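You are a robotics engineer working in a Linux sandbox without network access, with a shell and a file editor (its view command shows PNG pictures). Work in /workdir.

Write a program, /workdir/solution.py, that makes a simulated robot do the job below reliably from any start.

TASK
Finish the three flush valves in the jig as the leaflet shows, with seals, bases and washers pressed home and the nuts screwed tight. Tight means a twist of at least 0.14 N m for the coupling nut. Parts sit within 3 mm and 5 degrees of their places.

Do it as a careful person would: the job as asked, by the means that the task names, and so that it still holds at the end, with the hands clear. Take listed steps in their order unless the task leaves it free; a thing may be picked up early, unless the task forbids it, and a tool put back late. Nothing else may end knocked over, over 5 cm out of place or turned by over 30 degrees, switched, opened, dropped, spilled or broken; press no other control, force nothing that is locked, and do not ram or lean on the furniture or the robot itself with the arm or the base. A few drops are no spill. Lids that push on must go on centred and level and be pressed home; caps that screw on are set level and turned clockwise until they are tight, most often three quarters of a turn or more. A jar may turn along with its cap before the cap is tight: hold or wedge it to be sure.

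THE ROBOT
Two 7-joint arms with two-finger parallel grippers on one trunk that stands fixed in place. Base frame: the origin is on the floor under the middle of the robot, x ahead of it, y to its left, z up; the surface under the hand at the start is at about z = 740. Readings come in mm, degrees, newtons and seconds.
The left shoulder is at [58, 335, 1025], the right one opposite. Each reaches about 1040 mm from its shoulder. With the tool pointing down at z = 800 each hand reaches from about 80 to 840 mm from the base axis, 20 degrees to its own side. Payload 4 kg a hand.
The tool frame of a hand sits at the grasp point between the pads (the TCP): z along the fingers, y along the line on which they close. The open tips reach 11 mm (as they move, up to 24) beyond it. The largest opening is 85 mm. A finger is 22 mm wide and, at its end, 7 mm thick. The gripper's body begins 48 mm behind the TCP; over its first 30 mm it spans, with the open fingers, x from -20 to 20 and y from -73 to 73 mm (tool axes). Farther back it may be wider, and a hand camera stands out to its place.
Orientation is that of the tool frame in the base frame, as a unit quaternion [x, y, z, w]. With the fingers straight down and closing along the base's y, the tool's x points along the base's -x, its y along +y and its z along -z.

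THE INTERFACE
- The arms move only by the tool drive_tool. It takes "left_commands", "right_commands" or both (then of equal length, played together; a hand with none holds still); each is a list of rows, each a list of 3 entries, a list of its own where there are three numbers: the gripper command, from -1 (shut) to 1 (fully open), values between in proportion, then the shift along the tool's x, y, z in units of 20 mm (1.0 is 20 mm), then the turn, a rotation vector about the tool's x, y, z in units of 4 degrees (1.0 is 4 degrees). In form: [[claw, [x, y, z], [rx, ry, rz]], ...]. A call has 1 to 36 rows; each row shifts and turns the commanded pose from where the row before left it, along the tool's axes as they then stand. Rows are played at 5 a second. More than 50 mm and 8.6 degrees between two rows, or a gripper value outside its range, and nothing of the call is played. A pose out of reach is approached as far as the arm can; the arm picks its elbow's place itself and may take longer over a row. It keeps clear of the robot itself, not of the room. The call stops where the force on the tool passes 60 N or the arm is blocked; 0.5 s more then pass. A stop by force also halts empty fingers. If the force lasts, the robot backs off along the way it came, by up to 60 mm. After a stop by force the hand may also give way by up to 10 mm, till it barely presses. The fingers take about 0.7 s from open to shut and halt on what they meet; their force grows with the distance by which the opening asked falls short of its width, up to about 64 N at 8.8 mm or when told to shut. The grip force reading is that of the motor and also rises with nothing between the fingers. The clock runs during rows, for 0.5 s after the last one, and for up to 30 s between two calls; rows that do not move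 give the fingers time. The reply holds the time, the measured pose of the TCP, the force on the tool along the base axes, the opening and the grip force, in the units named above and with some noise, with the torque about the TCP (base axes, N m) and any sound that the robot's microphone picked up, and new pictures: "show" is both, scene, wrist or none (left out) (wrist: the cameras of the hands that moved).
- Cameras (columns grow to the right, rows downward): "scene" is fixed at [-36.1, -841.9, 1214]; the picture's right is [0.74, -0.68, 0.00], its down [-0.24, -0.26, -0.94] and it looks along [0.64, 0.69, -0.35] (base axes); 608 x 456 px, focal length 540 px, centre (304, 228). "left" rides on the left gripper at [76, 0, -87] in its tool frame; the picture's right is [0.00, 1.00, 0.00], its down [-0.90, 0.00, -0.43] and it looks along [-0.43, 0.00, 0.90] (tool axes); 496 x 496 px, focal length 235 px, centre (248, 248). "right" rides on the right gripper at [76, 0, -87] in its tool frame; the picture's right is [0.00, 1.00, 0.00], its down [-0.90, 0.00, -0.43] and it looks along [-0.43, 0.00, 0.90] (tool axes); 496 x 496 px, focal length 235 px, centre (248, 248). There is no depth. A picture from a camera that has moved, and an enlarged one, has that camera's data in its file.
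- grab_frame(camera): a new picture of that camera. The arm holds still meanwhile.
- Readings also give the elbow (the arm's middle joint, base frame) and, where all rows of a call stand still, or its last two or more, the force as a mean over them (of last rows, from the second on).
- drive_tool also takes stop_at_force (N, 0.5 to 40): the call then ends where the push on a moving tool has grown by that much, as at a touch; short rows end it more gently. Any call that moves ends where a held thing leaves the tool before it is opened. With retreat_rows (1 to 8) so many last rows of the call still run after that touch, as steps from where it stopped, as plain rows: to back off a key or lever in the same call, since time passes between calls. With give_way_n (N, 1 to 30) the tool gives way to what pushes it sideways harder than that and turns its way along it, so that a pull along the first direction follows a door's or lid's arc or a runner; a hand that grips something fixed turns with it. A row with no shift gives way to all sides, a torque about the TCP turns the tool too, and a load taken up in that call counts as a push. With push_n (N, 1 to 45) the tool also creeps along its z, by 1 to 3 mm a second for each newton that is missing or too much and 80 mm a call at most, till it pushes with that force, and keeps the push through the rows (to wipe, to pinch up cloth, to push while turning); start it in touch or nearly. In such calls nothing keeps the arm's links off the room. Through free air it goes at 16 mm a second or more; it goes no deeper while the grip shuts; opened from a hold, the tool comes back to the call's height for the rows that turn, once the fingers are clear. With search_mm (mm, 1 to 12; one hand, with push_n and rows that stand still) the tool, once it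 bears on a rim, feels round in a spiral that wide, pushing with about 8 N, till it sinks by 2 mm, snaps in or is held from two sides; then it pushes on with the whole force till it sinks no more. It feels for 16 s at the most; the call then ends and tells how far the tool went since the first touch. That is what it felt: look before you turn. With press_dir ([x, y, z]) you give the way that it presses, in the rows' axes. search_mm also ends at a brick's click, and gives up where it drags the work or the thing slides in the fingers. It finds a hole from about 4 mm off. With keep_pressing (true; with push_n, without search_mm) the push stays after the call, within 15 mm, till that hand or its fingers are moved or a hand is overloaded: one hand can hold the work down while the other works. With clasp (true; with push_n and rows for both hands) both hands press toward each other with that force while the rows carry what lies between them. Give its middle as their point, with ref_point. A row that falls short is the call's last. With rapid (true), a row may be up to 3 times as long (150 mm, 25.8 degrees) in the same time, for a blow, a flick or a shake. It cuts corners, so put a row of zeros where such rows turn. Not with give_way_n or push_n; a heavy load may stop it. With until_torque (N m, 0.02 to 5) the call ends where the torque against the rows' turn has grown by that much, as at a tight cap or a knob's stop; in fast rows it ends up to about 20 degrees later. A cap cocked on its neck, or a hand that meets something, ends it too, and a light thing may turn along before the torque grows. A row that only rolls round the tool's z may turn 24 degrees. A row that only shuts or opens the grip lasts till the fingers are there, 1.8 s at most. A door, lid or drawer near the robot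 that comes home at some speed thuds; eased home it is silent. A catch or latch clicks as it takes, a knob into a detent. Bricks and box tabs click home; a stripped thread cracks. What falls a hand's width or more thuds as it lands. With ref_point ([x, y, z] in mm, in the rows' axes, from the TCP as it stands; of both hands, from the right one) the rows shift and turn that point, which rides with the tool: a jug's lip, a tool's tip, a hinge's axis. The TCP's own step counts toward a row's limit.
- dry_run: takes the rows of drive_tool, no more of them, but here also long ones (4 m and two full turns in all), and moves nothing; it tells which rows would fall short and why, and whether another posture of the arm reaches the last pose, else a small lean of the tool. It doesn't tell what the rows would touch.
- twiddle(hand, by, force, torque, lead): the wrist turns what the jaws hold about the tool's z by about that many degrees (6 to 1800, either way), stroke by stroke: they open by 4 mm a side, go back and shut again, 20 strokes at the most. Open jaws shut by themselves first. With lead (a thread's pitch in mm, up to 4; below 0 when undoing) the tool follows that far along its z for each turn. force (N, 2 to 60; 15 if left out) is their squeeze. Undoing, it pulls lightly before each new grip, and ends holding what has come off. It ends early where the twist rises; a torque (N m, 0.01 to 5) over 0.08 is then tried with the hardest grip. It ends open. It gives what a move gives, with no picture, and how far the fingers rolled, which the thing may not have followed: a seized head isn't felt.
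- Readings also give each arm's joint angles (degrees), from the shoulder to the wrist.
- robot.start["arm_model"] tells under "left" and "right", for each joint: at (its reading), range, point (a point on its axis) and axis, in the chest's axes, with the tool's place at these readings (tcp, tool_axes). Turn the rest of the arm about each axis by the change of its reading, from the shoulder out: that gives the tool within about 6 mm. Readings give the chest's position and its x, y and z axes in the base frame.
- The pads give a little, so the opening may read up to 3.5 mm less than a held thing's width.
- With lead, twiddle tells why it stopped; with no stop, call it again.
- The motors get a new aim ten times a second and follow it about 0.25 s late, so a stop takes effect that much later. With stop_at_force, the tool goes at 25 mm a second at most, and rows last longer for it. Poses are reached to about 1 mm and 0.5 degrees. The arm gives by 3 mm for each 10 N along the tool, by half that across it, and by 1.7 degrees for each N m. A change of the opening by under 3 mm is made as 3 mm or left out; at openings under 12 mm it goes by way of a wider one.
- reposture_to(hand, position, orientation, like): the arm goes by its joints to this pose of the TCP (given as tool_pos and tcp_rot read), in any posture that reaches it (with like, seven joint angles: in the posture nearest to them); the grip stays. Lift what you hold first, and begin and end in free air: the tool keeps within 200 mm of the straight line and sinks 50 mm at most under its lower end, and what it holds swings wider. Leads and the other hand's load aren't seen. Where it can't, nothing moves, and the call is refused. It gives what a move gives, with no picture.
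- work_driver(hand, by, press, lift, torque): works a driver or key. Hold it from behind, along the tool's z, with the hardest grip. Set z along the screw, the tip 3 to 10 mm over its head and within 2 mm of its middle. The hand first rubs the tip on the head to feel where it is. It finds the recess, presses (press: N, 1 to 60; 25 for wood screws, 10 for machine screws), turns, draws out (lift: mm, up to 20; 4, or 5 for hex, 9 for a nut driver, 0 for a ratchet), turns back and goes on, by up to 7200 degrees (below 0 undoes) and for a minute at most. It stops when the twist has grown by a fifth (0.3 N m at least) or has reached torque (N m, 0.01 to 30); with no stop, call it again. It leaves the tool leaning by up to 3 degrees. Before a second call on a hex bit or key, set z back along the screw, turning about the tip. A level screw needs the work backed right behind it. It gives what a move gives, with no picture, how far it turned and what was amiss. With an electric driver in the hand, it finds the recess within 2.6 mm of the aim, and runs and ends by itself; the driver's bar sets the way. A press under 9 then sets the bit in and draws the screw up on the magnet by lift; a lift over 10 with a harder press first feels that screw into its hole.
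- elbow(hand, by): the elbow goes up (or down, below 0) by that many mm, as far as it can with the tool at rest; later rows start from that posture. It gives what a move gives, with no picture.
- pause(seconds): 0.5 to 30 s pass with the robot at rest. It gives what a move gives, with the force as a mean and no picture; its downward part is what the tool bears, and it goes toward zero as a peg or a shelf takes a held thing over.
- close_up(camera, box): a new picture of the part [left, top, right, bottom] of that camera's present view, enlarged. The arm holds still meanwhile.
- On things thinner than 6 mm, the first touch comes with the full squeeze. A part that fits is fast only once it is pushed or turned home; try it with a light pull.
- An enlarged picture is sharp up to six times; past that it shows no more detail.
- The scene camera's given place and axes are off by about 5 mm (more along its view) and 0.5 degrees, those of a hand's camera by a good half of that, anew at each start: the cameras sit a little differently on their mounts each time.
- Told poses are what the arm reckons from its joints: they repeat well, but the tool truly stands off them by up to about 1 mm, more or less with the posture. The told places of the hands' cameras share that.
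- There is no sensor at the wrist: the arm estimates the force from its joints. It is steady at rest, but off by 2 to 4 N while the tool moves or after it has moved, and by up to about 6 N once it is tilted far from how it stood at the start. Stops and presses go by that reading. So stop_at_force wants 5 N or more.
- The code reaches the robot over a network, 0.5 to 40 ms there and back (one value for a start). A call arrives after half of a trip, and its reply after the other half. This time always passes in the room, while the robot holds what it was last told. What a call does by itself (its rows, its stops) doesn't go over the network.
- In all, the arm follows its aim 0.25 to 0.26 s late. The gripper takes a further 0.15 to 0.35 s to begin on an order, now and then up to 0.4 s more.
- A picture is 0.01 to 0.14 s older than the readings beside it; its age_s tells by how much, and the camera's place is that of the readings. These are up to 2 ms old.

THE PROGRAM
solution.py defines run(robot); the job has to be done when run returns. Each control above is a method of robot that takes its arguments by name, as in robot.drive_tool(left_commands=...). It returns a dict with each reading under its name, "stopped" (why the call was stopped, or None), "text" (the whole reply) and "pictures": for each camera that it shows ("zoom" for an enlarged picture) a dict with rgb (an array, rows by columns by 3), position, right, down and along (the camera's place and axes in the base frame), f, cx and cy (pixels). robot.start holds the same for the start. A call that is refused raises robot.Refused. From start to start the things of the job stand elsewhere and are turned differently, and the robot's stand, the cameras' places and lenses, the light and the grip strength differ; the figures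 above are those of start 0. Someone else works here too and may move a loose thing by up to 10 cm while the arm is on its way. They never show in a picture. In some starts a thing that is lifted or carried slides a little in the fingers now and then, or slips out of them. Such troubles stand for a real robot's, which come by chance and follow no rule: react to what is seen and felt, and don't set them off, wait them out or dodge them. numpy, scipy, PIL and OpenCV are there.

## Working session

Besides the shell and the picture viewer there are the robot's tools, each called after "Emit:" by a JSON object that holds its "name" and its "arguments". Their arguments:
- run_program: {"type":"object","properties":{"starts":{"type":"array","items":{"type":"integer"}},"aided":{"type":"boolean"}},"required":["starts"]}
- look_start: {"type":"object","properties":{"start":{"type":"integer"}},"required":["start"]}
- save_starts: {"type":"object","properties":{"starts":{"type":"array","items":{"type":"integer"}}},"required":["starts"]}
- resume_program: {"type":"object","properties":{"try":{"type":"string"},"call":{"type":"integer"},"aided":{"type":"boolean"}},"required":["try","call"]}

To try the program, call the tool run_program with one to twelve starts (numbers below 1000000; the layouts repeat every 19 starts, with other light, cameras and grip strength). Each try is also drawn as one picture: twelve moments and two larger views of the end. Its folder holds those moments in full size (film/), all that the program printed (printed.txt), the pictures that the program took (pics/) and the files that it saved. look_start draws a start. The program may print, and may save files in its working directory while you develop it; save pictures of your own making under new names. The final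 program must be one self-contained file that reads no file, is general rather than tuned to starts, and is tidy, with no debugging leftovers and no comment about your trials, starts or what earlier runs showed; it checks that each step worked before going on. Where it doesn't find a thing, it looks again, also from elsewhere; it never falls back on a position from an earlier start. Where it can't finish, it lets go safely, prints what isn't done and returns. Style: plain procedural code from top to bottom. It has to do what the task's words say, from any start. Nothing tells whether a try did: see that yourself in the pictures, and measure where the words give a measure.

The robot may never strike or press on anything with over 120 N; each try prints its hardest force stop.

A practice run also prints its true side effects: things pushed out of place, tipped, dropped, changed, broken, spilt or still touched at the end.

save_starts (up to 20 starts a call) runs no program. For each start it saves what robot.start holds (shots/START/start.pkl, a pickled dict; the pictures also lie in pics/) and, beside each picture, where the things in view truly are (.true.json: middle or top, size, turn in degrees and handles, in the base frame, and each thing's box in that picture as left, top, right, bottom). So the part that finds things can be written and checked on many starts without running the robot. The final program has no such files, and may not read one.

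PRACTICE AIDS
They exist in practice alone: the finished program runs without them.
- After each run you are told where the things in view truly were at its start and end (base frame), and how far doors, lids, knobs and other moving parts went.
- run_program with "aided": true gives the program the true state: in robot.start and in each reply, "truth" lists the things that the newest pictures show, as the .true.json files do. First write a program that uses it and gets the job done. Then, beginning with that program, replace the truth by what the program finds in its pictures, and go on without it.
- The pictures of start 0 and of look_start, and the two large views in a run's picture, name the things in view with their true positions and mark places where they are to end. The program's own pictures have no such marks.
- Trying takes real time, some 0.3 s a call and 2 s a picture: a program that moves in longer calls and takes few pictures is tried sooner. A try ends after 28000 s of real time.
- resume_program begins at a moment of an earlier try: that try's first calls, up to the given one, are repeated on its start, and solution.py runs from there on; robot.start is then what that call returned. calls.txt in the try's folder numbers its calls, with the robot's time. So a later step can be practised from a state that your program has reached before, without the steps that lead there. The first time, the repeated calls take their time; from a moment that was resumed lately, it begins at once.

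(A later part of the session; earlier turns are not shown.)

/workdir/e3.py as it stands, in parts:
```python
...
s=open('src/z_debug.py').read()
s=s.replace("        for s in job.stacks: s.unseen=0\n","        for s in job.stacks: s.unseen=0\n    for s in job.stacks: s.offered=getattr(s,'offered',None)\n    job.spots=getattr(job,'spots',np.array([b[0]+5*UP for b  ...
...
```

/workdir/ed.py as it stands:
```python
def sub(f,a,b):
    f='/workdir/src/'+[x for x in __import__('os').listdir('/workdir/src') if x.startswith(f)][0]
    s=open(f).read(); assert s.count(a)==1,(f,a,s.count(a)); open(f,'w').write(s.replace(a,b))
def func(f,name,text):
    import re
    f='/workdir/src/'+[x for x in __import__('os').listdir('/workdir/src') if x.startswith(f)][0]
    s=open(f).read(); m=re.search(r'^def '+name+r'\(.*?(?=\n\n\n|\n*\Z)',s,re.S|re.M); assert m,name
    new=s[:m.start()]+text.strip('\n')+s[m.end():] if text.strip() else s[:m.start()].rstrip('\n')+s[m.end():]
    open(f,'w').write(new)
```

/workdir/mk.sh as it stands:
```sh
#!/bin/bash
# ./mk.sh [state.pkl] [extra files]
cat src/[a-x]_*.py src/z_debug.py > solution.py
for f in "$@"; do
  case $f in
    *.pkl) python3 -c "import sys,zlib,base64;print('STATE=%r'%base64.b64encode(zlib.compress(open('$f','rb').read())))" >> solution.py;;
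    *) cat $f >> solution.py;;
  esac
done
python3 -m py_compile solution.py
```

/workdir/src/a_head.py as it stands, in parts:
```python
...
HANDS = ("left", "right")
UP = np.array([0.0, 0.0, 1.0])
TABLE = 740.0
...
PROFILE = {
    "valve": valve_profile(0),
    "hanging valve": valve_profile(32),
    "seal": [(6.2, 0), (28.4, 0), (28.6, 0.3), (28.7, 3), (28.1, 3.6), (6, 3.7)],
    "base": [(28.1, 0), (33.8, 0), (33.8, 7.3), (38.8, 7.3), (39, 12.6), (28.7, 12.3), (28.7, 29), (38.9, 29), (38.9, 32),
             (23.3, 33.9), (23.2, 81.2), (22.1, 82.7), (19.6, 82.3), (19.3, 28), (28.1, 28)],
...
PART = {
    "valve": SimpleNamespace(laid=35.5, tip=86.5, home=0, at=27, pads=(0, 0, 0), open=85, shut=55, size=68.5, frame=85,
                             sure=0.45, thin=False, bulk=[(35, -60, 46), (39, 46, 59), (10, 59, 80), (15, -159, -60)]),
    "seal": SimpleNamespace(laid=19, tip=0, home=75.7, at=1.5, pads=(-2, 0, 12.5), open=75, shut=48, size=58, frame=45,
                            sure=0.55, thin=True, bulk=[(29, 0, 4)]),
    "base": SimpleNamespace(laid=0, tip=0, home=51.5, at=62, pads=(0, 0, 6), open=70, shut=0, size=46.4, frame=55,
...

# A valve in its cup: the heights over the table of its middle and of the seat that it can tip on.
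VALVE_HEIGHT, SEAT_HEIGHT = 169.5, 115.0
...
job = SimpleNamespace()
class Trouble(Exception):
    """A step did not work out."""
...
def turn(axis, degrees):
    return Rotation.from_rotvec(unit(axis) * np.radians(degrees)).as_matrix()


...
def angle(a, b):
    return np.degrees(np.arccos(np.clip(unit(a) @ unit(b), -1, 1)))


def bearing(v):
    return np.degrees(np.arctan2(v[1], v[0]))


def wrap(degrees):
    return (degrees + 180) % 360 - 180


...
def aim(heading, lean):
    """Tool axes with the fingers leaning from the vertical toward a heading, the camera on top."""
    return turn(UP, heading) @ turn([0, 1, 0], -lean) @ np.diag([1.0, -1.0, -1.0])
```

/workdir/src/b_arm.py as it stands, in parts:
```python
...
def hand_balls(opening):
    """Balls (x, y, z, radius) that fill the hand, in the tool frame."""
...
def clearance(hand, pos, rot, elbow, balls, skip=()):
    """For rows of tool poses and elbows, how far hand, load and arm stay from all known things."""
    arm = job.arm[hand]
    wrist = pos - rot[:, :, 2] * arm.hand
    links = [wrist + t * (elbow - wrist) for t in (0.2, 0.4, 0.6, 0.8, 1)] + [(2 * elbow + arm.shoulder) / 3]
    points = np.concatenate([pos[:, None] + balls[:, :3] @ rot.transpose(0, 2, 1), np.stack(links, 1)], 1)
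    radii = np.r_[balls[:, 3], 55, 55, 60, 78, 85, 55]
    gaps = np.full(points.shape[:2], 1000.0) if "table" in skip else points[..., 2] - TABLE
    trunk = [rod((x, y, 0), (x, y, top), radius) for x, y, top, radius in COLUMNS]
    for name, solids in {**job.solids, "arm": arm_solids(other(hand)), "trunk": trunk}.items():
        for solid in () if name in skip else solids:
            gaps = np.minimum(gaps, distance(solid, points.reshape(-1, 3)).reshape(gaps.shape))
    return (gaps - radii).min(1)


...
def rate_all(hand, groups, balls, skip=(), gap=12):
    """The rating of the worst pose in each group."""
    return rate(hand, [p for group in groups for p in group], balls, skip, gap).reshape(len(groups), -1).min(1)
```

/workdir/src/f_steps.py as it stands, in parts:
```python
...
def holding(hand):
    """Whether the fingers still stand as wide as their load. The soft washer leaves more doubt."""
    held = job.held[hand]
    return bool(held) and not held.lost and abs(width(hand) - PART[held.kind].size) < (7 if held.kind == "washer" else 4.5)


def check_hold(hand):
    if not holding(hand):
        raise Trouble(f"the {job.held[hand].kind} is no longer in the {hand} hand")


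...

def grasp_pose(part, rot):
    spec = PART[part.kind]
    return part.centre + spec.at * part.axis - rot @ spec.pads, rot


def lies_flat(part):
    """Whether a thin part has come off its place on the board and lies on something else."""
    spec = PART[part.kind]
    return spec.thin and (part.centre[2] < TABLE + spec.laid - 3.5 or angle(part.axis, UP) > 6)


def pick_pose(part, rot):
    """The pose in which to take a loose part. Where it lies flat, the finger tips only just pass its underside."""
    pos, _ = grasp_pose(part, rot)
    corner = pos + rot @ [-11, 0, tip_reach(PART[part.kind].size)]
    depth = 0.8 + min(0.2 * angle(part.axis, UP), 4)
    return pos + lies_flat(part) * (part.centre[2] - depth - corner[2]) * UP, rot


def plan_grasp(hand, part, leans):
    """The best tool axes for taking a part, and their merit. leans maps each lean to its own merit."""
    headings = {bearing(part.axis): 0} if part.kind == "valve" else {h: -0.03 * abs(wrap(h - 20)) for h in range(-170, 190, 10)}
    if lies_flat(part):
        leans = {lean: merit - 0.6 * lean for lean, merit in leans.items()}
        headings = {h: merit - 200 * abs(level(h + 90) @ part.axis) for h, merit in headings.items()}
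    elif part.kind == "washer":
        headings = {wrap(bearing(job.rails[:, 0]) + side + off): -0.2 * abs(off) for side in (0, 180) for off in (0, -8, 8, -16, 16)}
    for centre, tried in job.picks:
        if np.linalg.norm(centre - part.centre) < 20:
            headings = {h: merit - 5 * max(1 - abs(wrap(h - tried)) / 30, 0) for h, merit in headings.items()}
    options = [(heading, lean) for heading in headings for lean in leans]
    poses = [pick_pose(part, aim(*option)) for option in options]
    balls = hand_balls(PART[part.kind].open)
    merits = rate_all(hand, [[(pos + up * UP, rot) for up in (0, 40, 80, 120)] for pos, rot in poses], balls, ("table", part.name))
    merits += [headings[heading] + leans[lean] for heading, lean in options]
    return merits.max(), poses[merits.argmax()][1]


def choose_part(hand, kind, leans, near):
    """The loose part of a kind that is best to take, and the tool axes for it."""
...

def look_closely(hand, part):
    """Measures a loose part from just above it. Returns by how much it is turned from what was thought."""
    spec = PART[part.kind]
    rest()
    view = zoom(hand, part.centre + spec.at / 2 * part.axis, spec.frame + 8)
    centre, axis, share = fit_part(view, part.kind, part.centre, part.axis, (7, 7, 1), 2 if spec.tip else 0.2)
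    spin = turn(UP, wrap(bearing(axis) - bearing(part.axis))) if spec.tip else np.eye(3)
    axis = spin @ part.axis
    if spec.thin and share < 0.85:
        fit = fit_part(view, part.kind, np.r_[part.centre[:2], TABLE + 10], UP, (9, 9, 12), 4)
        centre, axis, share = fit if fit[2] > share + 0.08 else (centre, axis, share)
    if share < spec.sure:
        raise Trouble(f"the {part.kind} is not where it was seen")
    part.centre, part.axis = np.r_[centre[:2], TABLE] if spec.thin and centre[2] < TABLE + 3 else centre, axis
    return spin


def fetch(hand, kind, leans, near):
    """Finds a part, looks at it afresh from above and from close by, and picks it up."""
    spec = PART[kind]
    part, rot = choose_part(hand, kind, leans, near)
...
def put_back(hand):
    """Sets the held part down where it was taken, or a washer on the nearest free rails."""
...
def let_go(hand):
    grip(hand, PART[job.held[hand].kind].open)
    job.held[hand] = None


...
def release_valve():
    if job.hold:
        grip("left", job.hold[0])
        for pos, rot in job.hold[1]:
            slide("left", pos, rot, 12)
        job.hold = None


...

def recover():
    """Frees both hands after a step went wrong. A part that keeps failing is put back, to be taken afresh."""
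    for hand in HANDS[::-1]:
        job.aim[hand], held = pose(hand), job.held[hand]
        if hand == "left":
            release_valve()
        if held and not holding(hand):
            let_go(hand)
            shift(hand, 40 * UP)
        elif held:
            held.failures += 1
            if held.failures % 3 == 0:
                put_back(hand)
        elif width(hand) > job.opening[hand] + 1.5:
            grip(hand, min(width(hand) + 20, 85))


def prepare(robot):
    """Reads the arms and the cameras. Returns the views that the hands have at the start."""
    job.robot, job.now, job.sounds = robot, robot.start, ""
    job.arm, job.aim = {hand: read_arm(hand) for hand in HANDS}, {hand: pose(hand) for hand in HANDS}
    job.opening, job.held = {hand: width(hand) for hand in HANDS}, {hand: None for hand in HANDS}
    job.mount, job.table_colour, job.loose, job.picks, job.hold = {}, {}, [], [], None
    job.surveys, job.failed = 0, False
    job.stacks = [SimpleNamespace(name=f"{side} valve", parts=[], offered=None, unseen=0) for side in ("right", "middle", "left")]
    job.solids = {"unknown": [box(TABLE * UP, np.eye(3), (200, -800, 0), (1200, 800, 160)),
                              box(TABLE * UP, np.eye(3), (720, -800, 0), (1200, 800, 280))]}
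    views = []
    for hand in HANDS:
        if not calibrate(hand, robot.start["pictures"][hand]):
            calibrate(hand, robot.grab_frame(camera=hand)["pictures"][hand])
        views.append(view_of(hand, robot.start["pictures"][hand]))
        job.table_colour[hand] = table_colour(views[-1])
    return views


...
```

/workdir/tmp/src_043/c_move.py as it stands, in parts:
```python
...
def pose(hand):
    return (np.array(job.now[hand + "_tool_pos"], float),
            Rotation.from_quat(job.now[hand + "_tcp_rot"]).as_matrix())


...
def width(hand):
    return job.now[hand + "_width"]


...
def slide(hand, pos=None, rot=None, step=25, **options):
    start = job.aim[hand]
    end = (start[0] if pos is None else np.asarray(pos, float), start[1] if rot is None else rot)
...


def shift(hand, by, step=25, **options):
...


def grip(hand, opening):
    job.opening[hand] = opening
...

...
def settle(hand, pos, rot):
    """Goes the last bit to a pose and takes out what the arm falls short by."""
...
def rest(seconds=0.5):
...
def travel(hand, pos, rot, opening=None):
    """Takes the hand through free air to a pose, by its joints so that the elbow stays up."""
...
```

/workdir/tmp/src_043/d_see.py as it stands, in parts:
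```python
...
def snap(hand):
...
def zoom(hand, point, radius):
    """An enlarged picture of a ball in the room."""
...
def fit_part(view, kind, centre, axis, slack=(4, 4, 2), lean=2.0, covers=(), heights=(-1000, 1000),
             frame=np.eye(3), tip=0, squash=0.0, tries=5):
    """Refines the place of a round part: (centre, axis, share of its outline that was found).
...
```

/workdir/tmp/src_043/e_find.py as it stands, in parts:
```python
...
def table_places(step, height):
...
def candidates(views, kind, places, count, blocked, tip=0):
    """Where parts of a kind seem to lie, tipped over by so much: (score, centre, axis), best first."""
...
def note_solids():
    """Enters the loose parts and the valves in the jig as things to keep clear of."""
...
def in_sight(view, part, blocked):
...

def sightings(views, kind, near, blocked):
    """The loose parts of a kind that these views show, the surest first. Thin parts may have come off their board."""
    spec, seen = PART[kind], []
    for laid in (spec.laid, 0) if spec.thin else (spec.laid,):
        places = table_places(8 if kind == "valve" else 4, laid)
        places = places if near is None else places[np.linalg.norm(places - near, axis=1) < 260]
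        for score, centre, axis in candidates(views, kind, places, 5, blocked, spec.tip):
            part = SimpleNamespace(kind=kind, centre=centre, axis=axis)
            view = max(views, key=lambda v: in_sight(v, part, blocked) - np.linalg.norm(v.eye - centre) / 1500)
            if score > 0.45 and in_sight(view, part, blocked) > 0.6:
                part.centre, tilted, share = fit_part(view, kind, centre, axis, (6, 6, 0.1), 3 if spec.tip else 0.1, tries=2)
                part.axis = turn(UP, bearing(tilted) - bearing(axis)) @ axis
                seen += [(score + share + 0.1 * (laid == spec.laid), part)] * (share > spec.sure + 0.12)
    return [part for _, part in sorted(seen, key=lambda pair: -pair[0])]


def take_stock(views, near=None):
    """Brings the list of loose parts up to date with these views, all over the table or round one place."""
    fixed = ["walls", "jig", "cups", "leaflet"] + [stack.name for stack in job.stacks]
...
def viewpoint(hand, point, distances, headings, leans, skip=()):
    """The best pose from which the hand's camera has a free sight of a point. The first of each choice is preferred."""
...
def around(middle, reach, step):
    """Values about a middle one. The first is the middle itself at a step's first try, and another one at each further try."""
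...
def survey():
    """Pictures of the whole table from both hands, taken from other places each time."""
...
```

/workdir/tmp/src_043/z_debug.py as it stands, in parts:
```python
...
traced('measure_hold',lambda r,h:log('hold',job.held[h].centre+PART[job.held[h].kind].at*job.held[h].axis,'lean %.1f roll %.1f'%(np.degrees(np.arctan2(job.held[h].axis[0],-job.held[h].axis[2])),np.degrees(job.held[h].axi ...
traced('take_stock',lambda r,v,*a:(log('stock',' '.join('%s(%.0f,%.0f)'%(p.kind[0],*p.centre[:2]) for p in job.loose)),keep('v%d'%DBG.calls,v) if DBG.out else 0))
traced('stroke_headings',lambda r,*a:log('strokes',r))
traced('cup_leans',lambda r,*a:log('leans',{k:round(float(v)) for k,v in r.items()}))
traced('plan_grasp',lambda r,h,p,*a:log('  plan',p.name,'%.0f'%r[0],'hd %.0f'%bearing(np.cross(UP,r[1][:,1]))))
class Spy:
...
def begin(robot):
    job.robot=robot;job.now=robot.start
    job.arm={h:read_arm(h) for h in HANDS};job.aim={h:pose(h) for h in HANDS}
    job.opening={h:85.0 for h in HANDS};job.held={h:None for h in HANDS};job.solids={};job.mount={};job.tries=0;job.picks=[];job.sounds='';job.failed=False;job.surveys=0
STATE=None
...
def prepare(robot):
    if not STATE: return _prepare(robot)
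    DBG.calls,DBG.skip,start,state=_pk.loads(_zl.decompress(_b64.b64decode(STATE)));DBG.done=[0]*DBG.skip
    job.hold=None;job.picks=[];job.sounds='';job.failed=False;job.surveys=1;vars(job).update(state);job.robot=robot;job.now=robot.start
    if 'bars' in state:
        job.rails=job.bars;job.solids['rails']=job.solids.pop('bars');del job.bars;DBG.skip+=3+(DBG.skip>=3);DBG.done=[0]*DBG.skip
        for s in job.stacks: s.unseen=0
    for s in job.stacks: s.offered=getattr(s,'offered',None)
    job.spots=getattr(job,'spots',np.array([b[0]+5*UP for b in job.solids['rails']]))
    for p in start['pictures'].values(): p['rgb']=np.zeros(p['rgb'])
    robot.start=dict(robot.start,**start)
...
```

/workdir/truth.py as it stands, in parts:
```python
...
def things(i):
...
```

View /workdir/runs/047_start113/film.png

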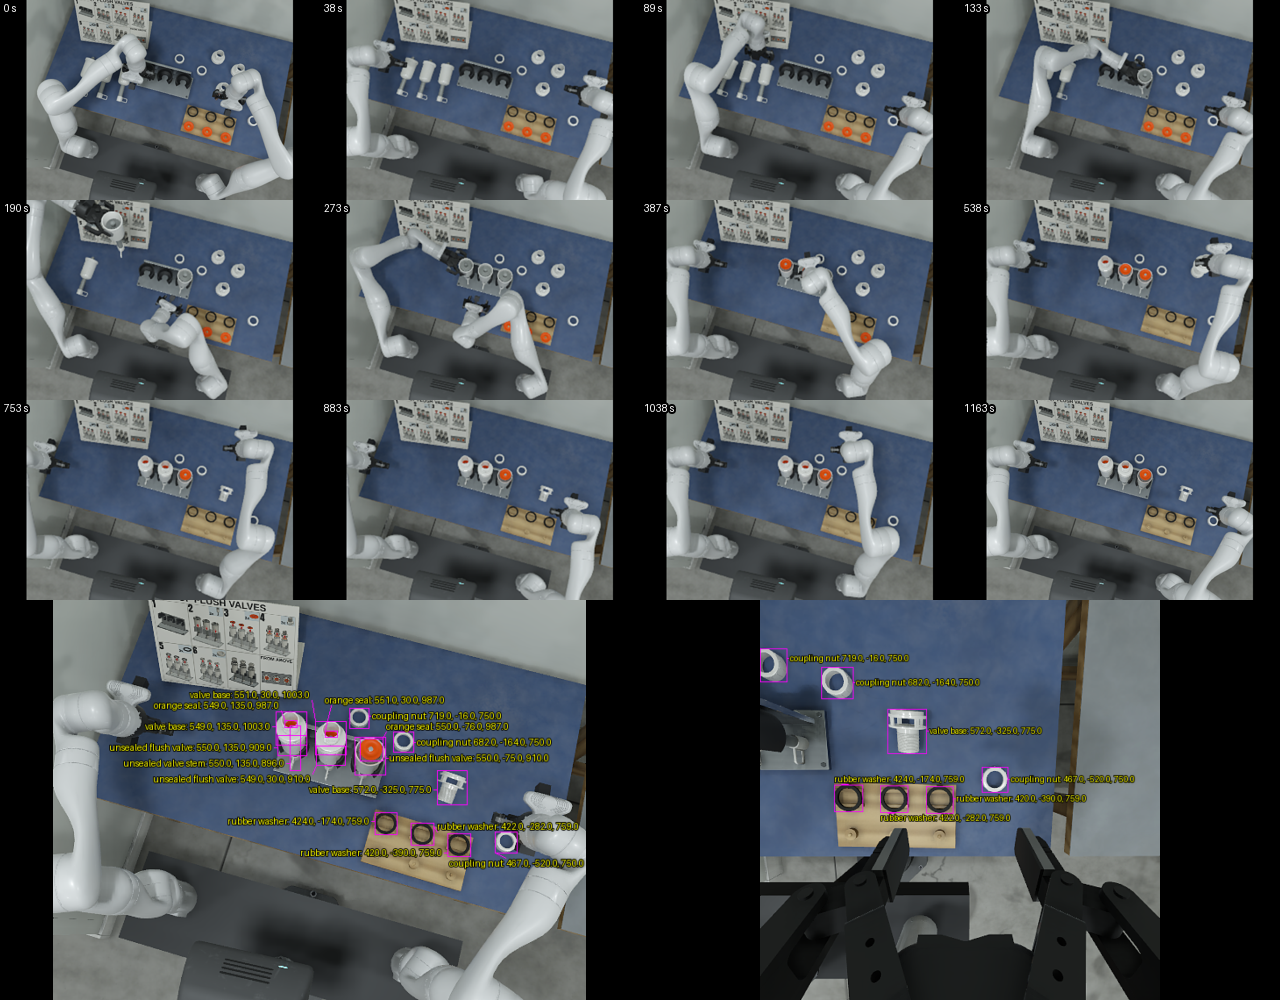

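```bash
cd /workdir; cp -r src tmp/src_047; cat > t2.py <<'E'
from ed import *
sub('a_','''# A valve in its cup:''','''# What changes for a base or a nut that has fallen: on its side and upside down.
FALLEN = {
    "base": [dict(tip=107.7, laid=46.9), dict(tip=180, laid=82.7, at=10, open=85, size=78)],
    "nut": [dict(tip=90, laid=29, pads=(0, 0, 13.5)), dict(tip=180, laid=20, at=7, pads=(0, 0, 13.5))],
}

# A valve in its cup:''')
sub('b_','''    gaps = np.full(points.shape[:2], 1000.0) if "table" in skip else points[..., 2] - TABLE
''','''    gaps = points[..., 2] - TABLE
    gaps[:, np.flatnonzero(balls[:, 2] > -45)] += 1000 * ("table" in skip)
''')
sub('b_','''how far hand, load and arm stay from all known things."""''','''how far hand, load and arm stay from all known things but those in skip.

    Skipping the table lets only the fingers and their load come near it."""''')
func('e_','sightings','''def sightings(views, kind, near, blocked):
    """The loose parts of a kind that these views show, the surest first.

    Thin parts may have come off their board, and a part that was dropped may lie in any way."""
    spec, seen = PART[kind], []
    fallen = [(way["tip"], way["laid"]) for way in FALLEN.get(kind, ()) if kind in job.dropped]
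    for tip, laid in [(spec.tip, spec.laid)] + [(0, 0)] * spec.thin + fallen:
        places = table_places(8 if tip % 180 else 4, laid)
        places = places if near is None else places[np.linalg.norm(places - near, axis=1) < 260]
        for score, centre, axis in candidates(views, kind, places, 5, blocked, tip):
            part = SimpleNamespace(kind=kind, centre=centre, axis=axis)
            view = max(views, key=lambda v: in_sight(v, part, blocked) - np.linalg.norm(v.eye - centre) / 1500)
            if score > 0.45 and in_sight(view, part, blocked) > 0.6:
                part.centre, tilted, share = fit_part(view, kind, centre, axis, (6, 6, 0.1), 3 if tip % 180 else 0.1, tries=2)
                part.axis = turn(UP, bearing(tilted) - bearing(axis)) @ axis
                seen += [(score + share + 0.1 * (laid == spec.laid), part)] * (share > spec.sure + 0.12)
    return [part for _, part in sorted(seen, key=lambda pair: -pair[0])]
''')
sub('f_','''abs(width(hand) - PART[held.kind].size) < (7''','''abs(width(hand) - held.spec.size) < (7''')
func('f_','grasp_pose','''def has_fallen(part):
    return part.kind in FALLEN and angle(part.axis, UP) > 45


def spec_of(part):
    """The part's figures for the way in which it lies."""
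    if not has_fallen(part):
        return PART[part.kind]
    way = min(FALLEN[part.kind], key=lambda way: abs(way["tip"] - angle(part.axis, UP)))
    return SimpleNamespace(**{**vars(PART[part.kind]), **way})


def grasp_pose(part, rot):
    spec = spec_of(part)
    return part.centre + spec.at * part.axis - rot @ spec.pads, rot
''')
sub('f_','''def plan_grasp(hand, part, leans):
    """The best tool axes for taking a part, and their merit. leans maps each lean to its own merit."""
''','''def plan_setting_down(hand, part, rot):
    """Where a fallen part, taken with these tool axes, is best set down: (merit, the part as it then lies, tool axes).

    It is stood upright if the hand can turn so far, or else laid on its side so that the next grip can stand it up."""
    spec, side, inside = spec_of(part), FALLEN[part.kind][0], rot.T @ part.axis
    others = [one.centre for one in job.loose if one is not part]
    spots = [spot for spot, _ in job.picks if spot[2] < TABLE + 2 and all(np.linalg.norm(spot - one) > 95 for one in others)]
    plans, groups = [], []
    for tip, laid in ((0, 0), (side["tip"], side["laid"]), (-side["tip"], side["laid"])):
        lean = wrap(np.degrees(np.arctan2(inside[0], -inside[2])) - tip)
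        for spot, heading in [(spot, heading) for spot in spots[-6:] for heading in range(-160, 200, 20) if abs(lean) < 75]:
            down = aim(heading, lean)
            axis = down @ inside
            goal = SimpleNamespace(kind=part.kind, centre=spot + laid * UP - spec.at / 2 * axis * [1, 1, 0], axis=axis)
            pos = goal.centre + spec.at * axis - down @ spec.pads
            plans.append((-30 * bool(tip) - 0.15 * abs(lean), goal, down))
            groups.append([(pos, down), (pos + 110 * UP, down), grasp_pose(goal, aim(bearing(-axis), 60) if tip else aim(20, 28))])
    merits = rate_all(hand, groups, hand_balls(spec.open), ("table", part.name)) if groups else []
    return max([(merit + plan[0], *plan[1:]) for merit, plan in zip(merits, plans)], key=lambda plan: plan[0], default=(-200,))


def plan_tumble(hand, part):
    """The best tool axes for taking a fallen part, and their merit. Notes in the part where it is to be set down."""
    on_side = spec_of(part).tip < 180
    plans = [(-200, np.eye(3), None)]
    for lean in range(-40, 80, 10):
        for headings in ([bearing(part.axis)], [bearing(-part.axis)]) if on_side else [range(-160, 200, 20)]:
            poses = [grasp_pose(part, aim(heading, lean)) for heading in headings]
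            groups = [[(pos + up * UP, rot) for up in (0, 40, 80, 120)] for pos, rot in poses]
            merits = rate_all(hand, groups, hand_balls(spec_of(part).open), ("table", part.name)) - 0.15 * abs(lean)
            if merits.max() > -90:
                rot = poses[merits.argmax()][1]
                merit, *goal = plan_setting_down(hand, part, rot)
                plans += [(merits.max() + merit, rot, goal)] * bool(merit > -100)
    merit, rot, part.goal = max(plans, key=lambda plan: plan[0])
    return max(merit - 30, -89) if part.goal else merit, rot


def plan_grasp(hand, part, leans):
    """The best tool axes for taking a part, and their merit. leans maps each lean to its own merit."""
    if has_fallen(part):
        return plan_tumble(hand, part)
''')
func('f_','look_closely','''def look_closely(hand, part):
    """Measures a loose part from just above it. Returns by how much it is turned from what was thought."""
    spec = spec_of(part)
    rest()
    view = zoom(hand, part.centre + spec.at / 2 * part.axis, spec.frame + 8)
    guesses = [(part.centre, part.axis)]
    if part.kind == "nut" and "nut" in job.dropped:
        guesses.append((part.centre + np.max(PROFILE["nut"], 0)[1] * part.axis, -part.axis))
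    fits = [(*fit_part(view, part.kind, *guess, (7, 7, 1), 2 if spec.tip % 180 else 0.2), guess[1]) for guess in guesses]
    centre, axis, share, thought = max(fits, key=lambda fit: fit[2])
    spin = turn(UP, wrap(bearing(axis) - bearing(thought))) if spec.tip % 180 else np.eye(3)
    axis = spin @ thought
    if spec.thin and share < 0.85:
        fit = fit_part(view, part.kind, np.r_[part.centre[:2], TABLE + 10], UP, (9, 9, 12), 4)
        centre, axis, share = fit if fit[2] > share + 0.08 else (centre, axis, share)
    if share < spec.sure:
        raise Trouble(f"the {part.kind} is not where it was seen")
    part.centre, part.axis = np.r_[centre[:2], TABLE] if spec.thin and centre[2] < TABLE + 3 else centre, axis
    return spin
''')
func('f_','fetch','''def look_and_aim(hand, kind, leans, near):
    """Finds a part, and looks at it afresh from above and from close by. Returns it and the tool axes for taking it."""
    part, rot = choose_part(hand, kind, leans, near)
    heading, lean = (20, 25) if has_fallen(part) else (bearing(np.cross(UP, rot[:, 1])), np.degrees(np.arcsin(rot[2, 0])))
    middle = part.centre - 30 * part.axis * (kind == "valve")
    travel(hand, *viewpoint(hand, middle, (330, 280, 380), around(heading, 60, 20), around(lean + 5, 20, 10), [part.name]))
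    rest()
    take_stock([snap(hand)], part.centre)
    part, rot = choose_part(hand, kind, leans, part.centre)
    hover = (80 if kind == "valve" else 45) * UP
    travel(hand, pick_pose(part, rot)[0] + hover, rot, spec_of(part).open)
    thought = part.axis
    rot = look_closely(hand, part) @ rot
    if lies_flat(part) or angle(part.axis, thought) > 90:
        merit, rot = plan_grasp(hand, part, leans)
        if merit < -90:
            raise Trouble(f"the {kind} cannot be taken as it lies")
        travel(hand, pick_pose(part, rot)[0] + hover, rot)
        rot = look_closely(hand, part) @ rot
    settle(hand, pick_pose(part, rot)[0] + 0.7 * hover, rot)
    return part, rot


def pick_up(hand, part, rot):
    """Takes the part under the open hand and lifts it."""
    spec, pos = spec_of(part), pick_pose(part, rot)[0]
    job.picks.append((part.centre, bearing(np.cross(UP, rot[:, 1]))))
    if not slide(hand, pos, rot, 5, stop_at_force=9):
        settle(hand, pos, rot)
    elif np.linalg.norm(pose(hand)[0] - pos) > 3:
        shift(hand, 60 * UP)
        raise Trouble(f"the fingers met something on their way to the {part.kind}")
    grip(hand, spec.shut)
    pos, rot = pose(hand)
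    job.held[hand] = SimpleNamespace(kind=part.kind, spec=spec, centre=rot.T @ (part.centre - pos), axis=rot.T @ part.axis,
                                     origin=part, rot=rot, fallen=has_fallen(part), lost=False, failures=0)
    job.loose = [one for one in job.loose if one is not part]
    note_solids()
    check_hold(hand)
    slide(hand, pos + 16 * UP, step=6)
    slide(hand, pos + 110 * UP, step=15 if part.kind == "washer" else 25)
    check_hold(hand)


def fetch(hand, kind, leans, near):
    """Finds a part and picks it up. One that has fallen over is stood up first."""
    for _ in range(5):
        pick_up(hand, *look_and_aim(hand, kind, leans, near))
        held = job.held[hand]
        if not held.fallen:
            return
        held.origin, held.rot = held.origin.goal
        put_back(hand)
    raise Trouble(f"the {kind} cannot be stood up")
''')
sub('f_','''    grip(hand, PART[job.held[hand].kind].open)
''','''    grip(hand, job.held[hand].spec.open)
''')
func('f_','recover','''def recover():
    """Frees both hands after a step went wrong and looks for what they lost. A part that keeps failing is put back, to be taken afresh."""
    lost = False
    for hand in HANDS[::-1]:
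        job.aim[hand], held = pose(hand), job.held[hand]
        if hand == "left":
            release_valve()
        if held and not holding(hand):
            lost = True
            job.dropped.add(held.kind)
            let_go(hand)
            shift(hand, 40 * UP)
        elif held:
            held.failures += 1
            if held.fallen or held.failures % 3 == 0:
                put_back(hand)
        elif width(hand) > job.opening[hand] + 1.5:
            grip(hand, min(width(hand) + 20, 85))
    if lost:
        take_stock(survey())
''')
sub('f_','job.surveys, job.failed = 0, False','job.surveys, job.failed, job.dropped = 0, False, set()')
sub('z_',"job.failed=False;job.surveys=0","job.failed=False;job.surveys=0;job.dropped=set()")
sub('z_',"job.failed=False;job.surveys=1","job.failed=False;job.dropped=set();job.surveys=1")
sub('z_',"'%s(%.0f,%.0f)'%(p.kind[0],*p.centre[:2])","'%s(%.0f,%.0f%s)'%(p.kind[0],*p.centre[:2],' tip %.0f to %.0f'%(angle(p.axis,UP),bearing(p.axis)) if has_fallen(p) else '')")
sub('z_',"'hd %.0f'%bearing(np.cross(UP,r[1][:,1]))))","'hd %.0f ln %.0f'%(bearing(np.cross(UP,r[1][:,1])),np.degrees(np.arcsin(r[1][2,0]))),*([p.goal[0].centre,p.goal[0].axis,'hd %.0f ln %.0f'%(bearing(np.cross(UP,p.goal[1][:,1])),np.degrees(np.arcsin(p.goal[1][2,0])))] if getattr(p,'goal',0) else [])))")
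E
python3 t2.py; ./mk.sh; ls runs/047_start113/ | grep "^v\|^state" | tr '\n' ' '; ls runs/043_start111/ | grep "^v\|^state" | tr '\n' ' '
```

```text
state_0.pkl state_106.pkl state_140.pkl state_142.pkl state_177.pkl state_210.pkl state_22.pkl state_243.pkl state_25.pkl state_275.pkl state_311.pkl state_328.pkl state_33.pkl state_366.pkl state_405.pkl state_446.pkl state_484.pkl state_523.pkl state_564.pkl state_602.pkl state_72.pkl v110.pkl v146.pkl v182.pkl v215.pkl v22.pkl v248.pkl v280.pkl v316.pkl v346.pkl v36.pkl v366.pkl v387.pkl v405.pkl v425.pkl v446.pkl v464.pkl v484.pkl v505.pkl v523.pkl v543.pkl v564.pkl v582.pkl v602.pkl v76.pkl state_0.pkl state_100.pkl state_132.pkl state_134.pkl state_165.pkl state_200.pkl state_22.pkl state_234.pkl state_25.pkl state_252.pkl state_286.pkl state_324.pkl state_33.pkl state_363.pkl state_402.pkl state_443.pkl state_481.pkl state_520.pkl state_561.pkl state_599.pkl state_638.pkl state_67.pkl v104.pkl v138.pkl v170.pkl v205.pkl v22.pkl v239.pkl v255.pkl v291.pkl v343.pkl v36.pkl v363.pkl v384.pkl v402.pkl v422.pkl v443.pkl v461.pkl v481.pkl v502.pkl v520.pkl v540.pkl v561.pkl v579.pkl v599.pkl v620.pkl v638.pkl v71.pkl 
```

```bash
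cd /workdir && wc -l src/*.py && cat src/a_head.py src/b_arm.py
```

```text
  151 src/a_head.py
  174 src/b_arm.py
  194 src/c_move.py
  243 src/d_see.py
  294 src/e_find.py
  806 src/f_steps.py
  110 src/z_debug.py
 1972 total
"""Assembles three flush valves in their jig: valves, seals, bases, washers, nuts.

Lengths are in mm and angles in degrees. A pose is a pair (position, rotation matrix). A round
part is a pair (centre, axis) with a profile of (radius, height) corners. The hands work with
their cameras on top and lean away from the shoulder, which is what brings the jig within reach.
"""
from types import SimpleNamespace

import cv2
import numpy as np
from scipy.optimize import least_squares
from scipy.spatial.transform import Rotation

HANDS = ("left", "right")
UP = np.array([0.0, 0.0, 1.0])
TABLE = 740.0


def valve_profile(drop):
    """The valve with its stem slid down by drop."""
    cap = [(0, -159), (14.3, -159), (14.3, -130), (12, -130)]
    body = [(12, -59.7), (15.2, -59.7), (15.2, -57.5), (23, -56), (27.5, -53.3), (32.3, -46.5), (33.5, -38), (34.6, 46),
            (38.6, 46), (38.6, 59), (35.4, 59), (34, 57.6), (32, 0), (29.6, 0)]
    post = [(29.6, 53.6), (10, 53.6), (10, 75.7), (6, 75.7), (6, 79.6), (0, 79.6)]
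    return [(r, h - drop) for r, h in cap] + body + [(r, h - drop) for r, h in post]


# Profiles of the parts as they stand in the finished valve.
PROFILE = {
    "valve": valve_profile(0),
    "hanging valve": valve_profile(32),
    "seal": [(6.2, 0), (28.4, 0), (28.6, 0.3), (28.7, 3), (28.1, 3.6), (6, 3.7)],
    "base": [(28.1, 0), (33.8, 0), (33.8, 7.3), (38.8, 7.3), (39, 12.6), (28.7, 12.3), (28.7, 29), (38.9, 29), (38.9, 32),
             (23.3, 33.9), (23.2, 81.2), (22.1, 82.7), (19.6, 82.3), (19.3, 28), (28.1, 28)],
    "washer": [(23.7, 0.1), (31.3, 0), (31.7, 0.6), (31.7, 5.3), (31.2, 6), (24.2, 6), (23.8, 5.6)],
    "nut": [(25.3, 0), (28.9, 0), (28.9, 17.4), (28.3, 19.2), (26.6, 20), (20.3, 20), (20.3, 12.3), (25.3, 12.3)],
}

# The middle line of the loop on the valve's stem, as (radius, height).
LOOP = [(17, -133.7), (46.5, -133.7), (46.5, -156), (17, -156)]

# Each part's colour, rings (radius, height) that have this colour, and rings round it that have not.
LOOKS = {
    "valve": ("white", [(27, -45), (29, -15), (29, 15), (33, 52), (10, -145)],
              [(48, -35), (48, 20), (30, -80), (30, -110), (25, 85)]),
    "seal": ("orange", [(14, 2), (24, 2)], [(35, 2)]),
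    "base": ("white", [(21, 81), (19, 64), (19, 48), (33, 31), (34, 10)], [(47, 2), (47, 30), (33, 83)]),
    "washer": ("black", [(27, 4), (28.5, 5)], [(16, 3), (38, 3)]),
    "nut": ("white", [(24.5, 19), (26, 10)], [(35, 1), (35, 19), (9, 10)]),
}

# The parts in the leaflet's order. Heights count from the zero of the part's profile.
#   laid: its height over the table, and tip: its angle to the vertical, as it is laid out
#   home: its height over the valve's middle when assembled; bulk: cylinders (radius, from, to) that hold it
#   at: the height where it is gripped; pads: the same point in the tool frame
#   open, shut: the openings asked for before and in the grip; size: its width in the grip
#   thin: whether it is laid out on the board, which leaves room under it for the finger tips
#   frame: the radius of a picture that shows it; sure: the least share of its outline that must be found
PART = {
    "valve": SimpleNamespace(laid=35.5, tip=86.5, home=0, at=27, pads=(0, 0, 0), open=85, shut=55, size=68.5, frame=85,
                             sure=0.45, thin=False, bulk=[(35, -60, 46), (39, 46, 59), (10, 59, 80), (15, -159, -60)]),
    "seal": SimpleNamespace(laid=19, tip=0, home=75.7, at=1.5, pads=(-2, 0, 12.5), open=75, shut=48, size=58, frame=45,
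                            sure=0.55, thin=True, bulk=[(29, 0, 4)]),
    "base": SimpleNamespace(laid=0, tip=0, home=51.5, at=62, pads=(0, 0, 6), open=70, shut=0, size=46.4, frame=55,
                            sure=0.5, thin=False, bulk=[(39, 0, 35), (23, 35, 83)]),
    "washer": SimpleNamespace(laid=16, tip=0, home=86.5, at=3, pads=(-5.5, 0, 12.7), open=78, shut=56.5, size=59, frame=45,
                              sure=0.55, thin=True, bulk=[(32, 0, 6)]),
    "nut": SimpleNamespace(laid=0, tip=0, home=123.5, at=13, pads=(-1, 0, 11.5), open=78, shut=0, size=58, frame=42,
                           sure=0.5, thin=False, bulk=[(29, 0, 20)]),
}

# What changes for a base or a nut that has fallen: on its side and upside down.
FALLEN = {
    "base": [dict(tip=107.7, laid=46.9), dict(tip=180, laid=82.7, at=10, open=85, size=78)],
    "nut": [dict(tip=90, laid=29, pads=(0, 0, 13.5)), dict(tip=180, laid=20, at=7, pads=(0, 0, 13.5))],
}

# A valve in its cup: the heights over the table of its middle and of the seat that it can tip on.
VALVE_HEIGHT, SEAT_HEIGHT = 169.5, 115.0
NUT_PITCH, NUT_TRAVEL = 2.0, 6.0

# The jig: x points from its open front to its back wall, the origin lies under the middle cup.
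CUP_PITCH, CUP_RADIUS, CUP_TOP, CUP_FOOT, CUP_HOLE = 105.0, 43.2, 153.5, 103.0, 16.7

# Edges of one half of the open gripper as its own camera sees them, in the tool frame.
GRIPPER_EDGES = [
    (9.69, -48.79, 9.50, 9.52, -43.46, 9.31), (8.10, -42.45, 10.89, -7.94, -42.48, 10.97),
    (-11.10, -42.65, 8.11, -10.90, -42.53, -24.08), (7.34, -55.35, -3.72, 7.15, -55.56, -22.79),
    (16.65, -29.98, -48.05, 16.57, -20.43, -59.21), (17.33, -38.23, -56.39, 17.56, -28.11, -68.24),
    (10.26, -14.57, -48.26, 10.13, -7.93, -48.19), (10.15, -6.81, -48.48, 10.16, -0.83, -50.09),
    (7.06, -66.14, -32.99, 7.23, -60.46, -31.07), (-11.75, -61.73, -41.26, -12.32, -59.87, -58.18),
]
CAMERA_PLACE = np.array([76.2, 0.0, -86.6])
CAMERA_AXES = np.array([[0, 1, 0], [-0.9026, 0, -0.4305], [-0.4305, 0, 0.9026]]).T

# The robot's own columns as (x, y, top, radius): one under each shoulder and one under its head.
COLUMNS = [(60, 330, 1070, 50), (60, -330, 1070, 50), (-90, 0, 1700, 85)]
job = SimpleNamespace()


class Trouble(Exception):
    """A step did not work out."""


# ---------------------------------------------------------------- geometry

def unit(v):
    v = np.asarray(v, float)
    return v / (np.linalg.norm(v, axis=-1, keepdims=True) + 1e-12)


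def turn(axis, degrees):
    return Rotation.from_rotvec(unit(axis) * np.radians(degrees)).as_matrix()


def rotvec(rot):
    return np.degrees(Rotation.from_matrix(rot).as_rotvec())


def swing(a, b):
    """The shortest rotation that takes direction a to direction b."""
    return turn(np.cross(a, b), angle(a, b))


def angle(a, b):
    return np.degrees(np.arccos(np.clip(unit(a) @ unit(b), -1, 1)))


def bearing(v):
    return np.degrees(np.arctan2(v[1], v[0]))


def wrap(degrees):
    return (degrees + 180) % 360 - 180


def level(degrees):
    return np.array([np.cos(np.radians(degrees)), np.sin(np.radians(degrees)), 0.0])


def axes_about(axis):
    """A rotation matrix whose z is the given axis."""
    z = unit(axis)
    x = unit(np.cross([0, 1, 0] if abs(z[1]) < 0.9 else [1, 0, 0], z))
    return np.column_stack([x, np.cross(z, x), z])


def aim(heading, lean):
    """Tool axes with the fingers leaning from the vertical toward a heading, the camera on top."""
    return turn(UP, heading) @ turn([0, 1, 0], -lean) @ np.diag([1.0, -1.0, -1.0])


# ---------------------------------------------------------------- the arms and their room

def spin_z(t):
    c, s, o = np.cos(t), np.sin(t), np.zeros_like(t)
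    return np.stack([c, -s, o, s, c, o, o, o, o + 1], -1).reshape(np.shape(t) + (3, 3))


def spin_y(t):
    c, s, o = np.cos(t), np.sin(t), np.zeros_like(t)
    return np.stack([c, o, s, o, o + 1, o, -s, o, c], -1).reshape(np.shape(t) + (3, 3))


def other(hand):
    return HANDS[hand == "left"]


def read_arm(hand):
    """Reduces the arm's model to a shoulder, an elbow and a wrist."""
    model = job.robot.start["arm_model"][hand]
    shoulder, elbow, wrist = (np.array(model["point"][i]) for i in (1, 3, 5))
    tool = np.array(model["tool_axes"]).T
    along = [UP, elbow - shoulder, wrist - elbow, tool[:, 2]]
    signs = np.ones(7)
    signs[::2] = [np.sign(np.dot(model["axis"][2 * i], along[i])) for i in range(4)]
    rot = np.eye(3)
    for i, q in enumerate(np.radians(model["at"]) * signs):
        rot = rot @ (spin_y(q) if i % 2 else spin_z(q))
    return SimpleNamespace(
        shoulder=shoulder + job.robot.start["chest position"], upper=np.linalg.norm(along[1]),
        fore=np.linalg.norm(along[2]), hand=np.linalg.norm(model["tcp"] - wrist), signs=signs,
        twist=spin_z(np.radians(bearing((rot.T @ tool)[:, 0]))), range=np.array(model["range"]))


def joint_margin(arm, q):
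    """Degrees left before a joint's end or a stretched elbow or wrist."""
    ends = np.minimum(q - arm.range[:, 0], arm.range[:, 1] - q).min(-1)
    return np.minimum(ends, np.minimum(q[..., 5] + 5, q[..., 3] - 12))


def posture(hand, pos, rot):
    """The best elbow-up posture for a pose, as (margin, joint angles, elbow)."""
    arm = job.arm[hand]
    span = pos - rot[:, 2] * arm.hand - arm.shoulder
    length = np.linalg.norm(span)
    bend = (length ** 2 - arm.upper ** 2 - arm.fore ** 2) / (2 * arm.upper * arm.fore)
    if abs(bend) >= 1:
        return -10 - abs(length - arm.upper - arm.fore) / 5, None, arm.shoulder + span * 0.55
    ahead = (length ** 2 + arm.upper ** 2 - arm.fore ** 2) / (2 * length)
    side = unit(np.cross(UP, span)) * np.sign(arm.shoulder[1])
    above = unit(UP - span * span[2] / length ** 2)
    swivel = np.arange(-20.0, 61, 10)
    out = np.cos(np.radians(swivel))[:, None] * above + np.sin(np.radians(swivel))[:, None] * side
    elbow = ahead * span / length + np.sqrt(arm.upper ** 2 - ahead ** 2) * out
    q = np.zeros((len(swivel), 7))
    q[:, 0], q[:, 1] = np.arctan2(elbow[:, 1], elbow[:, 0]), np.arccos(elbow[:, 2] / arm.upper)
    frame = spin_z(q[:, 0]) @ spin_y(q[:, 1])
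    fore = np.einsum("nij,ni->nj", frame, span - elbow)
    q[:, 2], q[:, 3] = np.arctan2(fore[:, 1], fore[:, 0]), np.arccos(bend)
    rest = (frame @ spin_z(q[:, 2]) @ spin_y(q[:, 3])).transpose(0, 2, 1) @ rot @ arm.twist.T
    q[:, 4], q[:, 5] = np.arctan2(rest[:, 1, 2], rest[:, 0, 2]), np.arccos(np.clip(rest[:, 2, 2], -1, 1))
    q[:, 6] = np.arctan2(rest[:, 2, 1], -rest[:, 2, 0])
    q = np.degrees(q) * arm.signs
    margin = joint_margin(arm, q)
    best = np.argmax(np.minimum(margin, 35) - 0.15 * abs(swivel - 15))
    return margin[best], q[best], arm.shoulder + elbow[best]


def forward(hand, q):
    """Tool positions, tool axes and elbows for rows of joint angles."""
    arm = job.arm[hand]
    t = (np.radians(q) * arm.signs).T
    upper = spin_z(t[0]) @ spin_y(t[1])
    fore = upper @ spin_z(t[2]) @ spin_y(t[3])
    tool = fore @ spin_z(t[4]) @ spin_y(t[5]) @ spin_z(t[6]) @ arm.twist
    elbow = arm.shoulder + arm.upper * upper[..., 2]
    return elbow + arm.fore * fore[..., 2] + arm.hand * tool[..., 2], tool, elbow


def tip_reach(opening):
    """How far the finger tips stand beyond the TCP."""
    return 11 + np.sqrt(57.15 ** 2 - (opening / 2 - 4.9) ** 2) - 43.0


def hand_balls(opening):
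    """Balls (x, y, z, radius) that fill the hand, in the tool frame."""
    pad, tip = opening / 2, tip_reach(opening)
    half = [(x, pad + 3.5, tip - z, 3.5) for x in (-7.5, 7.5) for z in (3.5, 18, 33)]
    half += [(x, pad + 9, tip - z, 5) for x in (-3, 3) for z in (13, 28)]
    knuckle = np.array([60.0, -66 - 0.3 * opening])
    for t in (0, 0.33, 0.67, 1):
        y, z = (1 - t) * np.array([pad + 21, tip - 48]) + t * knuckle
        half += [(x, y, z, 9) for x in (-8, 8)]
    half += [(x, y, z, 8) for x in (-10, 10) for y, z in ((pad + 5, tip - 43), (pad / 2 + 9, -55), (7, -57))]
    half += [(0, 20, -85, 28), (58, 28, -153, 20)]
    middle = [(78, 0, -102, 21), (52, 0, -114, 12), (58, 0, -153, 20), (-42, 0, -93, 16), (-42, 0, -115, 16)]
    middle += [(0, 0, -z, 40) for z in range(120, 260, 35)] + [(0, 0, -290, 50), (0, 0, -320, 52)]
    half = np.array(half)
    return np.vstack([half, half * [1, -1, 1, 1], middle])


def rod(a, b, radius):
    a, b = np.asarray(a, float), np.asarray(b, float)
    return (a + b) / 2, axes_about(b - a), np.array([radius, np.linalg.norm(b - a) / 2])


def box(origin, rot, low, high):
    low, high = np.asarray(low, float), np.asarray(high, float)
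    return origin + rot @ (low + high) / 2, rot, (high - low) / 2


def part_solids(kind, centre, axis):
    return [rod(centre + low * axis, centre + high * axis, radius) for radius, low, high in PART[kind].bulk]


def part_balls(kind, centre, axis):
    """Small balls all over a part. A carried valve's stem slides out, and its loop stands off."""
    bulk = PART[kind].bulk + [(45, -191, -135)] * (kind == "valve")
    rings = [arc([0, 0, h], radius - 3, count=10)[0] for radius, low, high in bulk
             for h in np.linspace(low + 3, high - 3, 1 + int((high - low) / 18))]
    points = centre + np.vstack(rings) @ axes_about(axis).T
    return np.column_stack([points, np.full(len(points), 3.0)])


def distance(solid, points):
    """How far the points are from a ball, a rod or a box."""
    middle, rot, half = solid
    d = abs((points - middle) @ rot)
    if len(half) == 1:
        d = np.linalg.norm(d, axis=1, keepdims=True)
    elif len(half) == 2:
        d = np.column_stack([np.hypot(d[:, 0], d[:, 1]), d[:, 2]])
    d -= half
    return np.linalg.norm(np.maximum(d, 0), axis=1) + np.minimum(d.max(1), 0)


def arm_solids(hand):
    pos, rot = pose(hand)
    elbow, wrist = np.array(job.now[hand + "_elbow"]), pos - rot[:, 2] * job.arm[hand].hand
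    return [rod(job.arm[hand].shoulder, elbow, 55), (elbow, rot, np.array([85.0])), rod(elbow, wrist, 55),
            rod(wrist, pos - rot[:, 2] * 100, 50),
            box(pos, rot, (-58, -50, -135), (25, 50, -75)), box(pos, rot, (-20, -75, -95), (20, 75, -25)),
            box(pos, rot, (25, -50, -175), (100, 50, -80)), box(pos, rot, (-12, -55, -25), (12, 55, 22))]


def clearance(hand, pos, rot, elbow, balls, skip=()):
    """For rows of tool poses and elbows, how far hand, load and arm stay from all known things but those in skip.

    Skipping the table lets only the fingers and their load come near it."""
    arm = job.arm[hand]
    wrist = pos - rot[:, :, 2] * arm.hand
    links = [wrist + t * (elbow - wrist) for t in (0.2, 0.4, 0.6, 0.8, 1)] + [(2 * elbow + arm.shoulder) / 3]
    points = np.concatenate([pos[:, None] + balls[:, :3] @ rot.transpose(0, 2, 1), np.stack(links, 1)], 1)
    radii = np.r_[balls[:, 3], 55, 55, 60, 78, 85, 55]
    gaps = points[..., 2] - TABLE
    gaps[:, np.flatnonzero(balls[:, 2] > -45)] += 1000 * ("table" in skip)
    trunk = [rod((x, y, 0), (x, y, top), radius) for x, y, top, radius in COLUMNS]
    for name, solids in {**job.solids, "arm": arm_solids(other(hand)), "trunk": trunk}.items():
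        for solid in () if name in skip else solids:
            gaps = np.minimum(gaps, distance(solid, points.reshape(-1, 3)).reshape(gaps.shape))
    return (gaps - radii).min(1)


def rate(hand, poses, balls, skip=(), gap=12):
    """How good each pose is, by the joints' margin and the clearance. Poses that cannot be taken get below -50."""
    margins, _, elbows = zip(*[posture(hand, *p) for p in poses])
    pos, rot, margins = np.array([p for p, _ in poses]), np.array([r for _, r in poses]), np.array(margins)
    gaps = clearance(hand, pos, rot, np.array(elbows), balls, skip)
    return np.minimum(margins - 20, 0) + 2 * np.minimum(gaps - gap, 0) - 100 * ((margins < 4) | (gaps < 1))


def rate_all(hand, groups, balls, skip=(), gap=12):
    """The rating of the worst pose in each group."""
    return rate(hand, [p for group in groups for p in group], balls, skip, gap).reshape(len(groups), -1).min(1)
```

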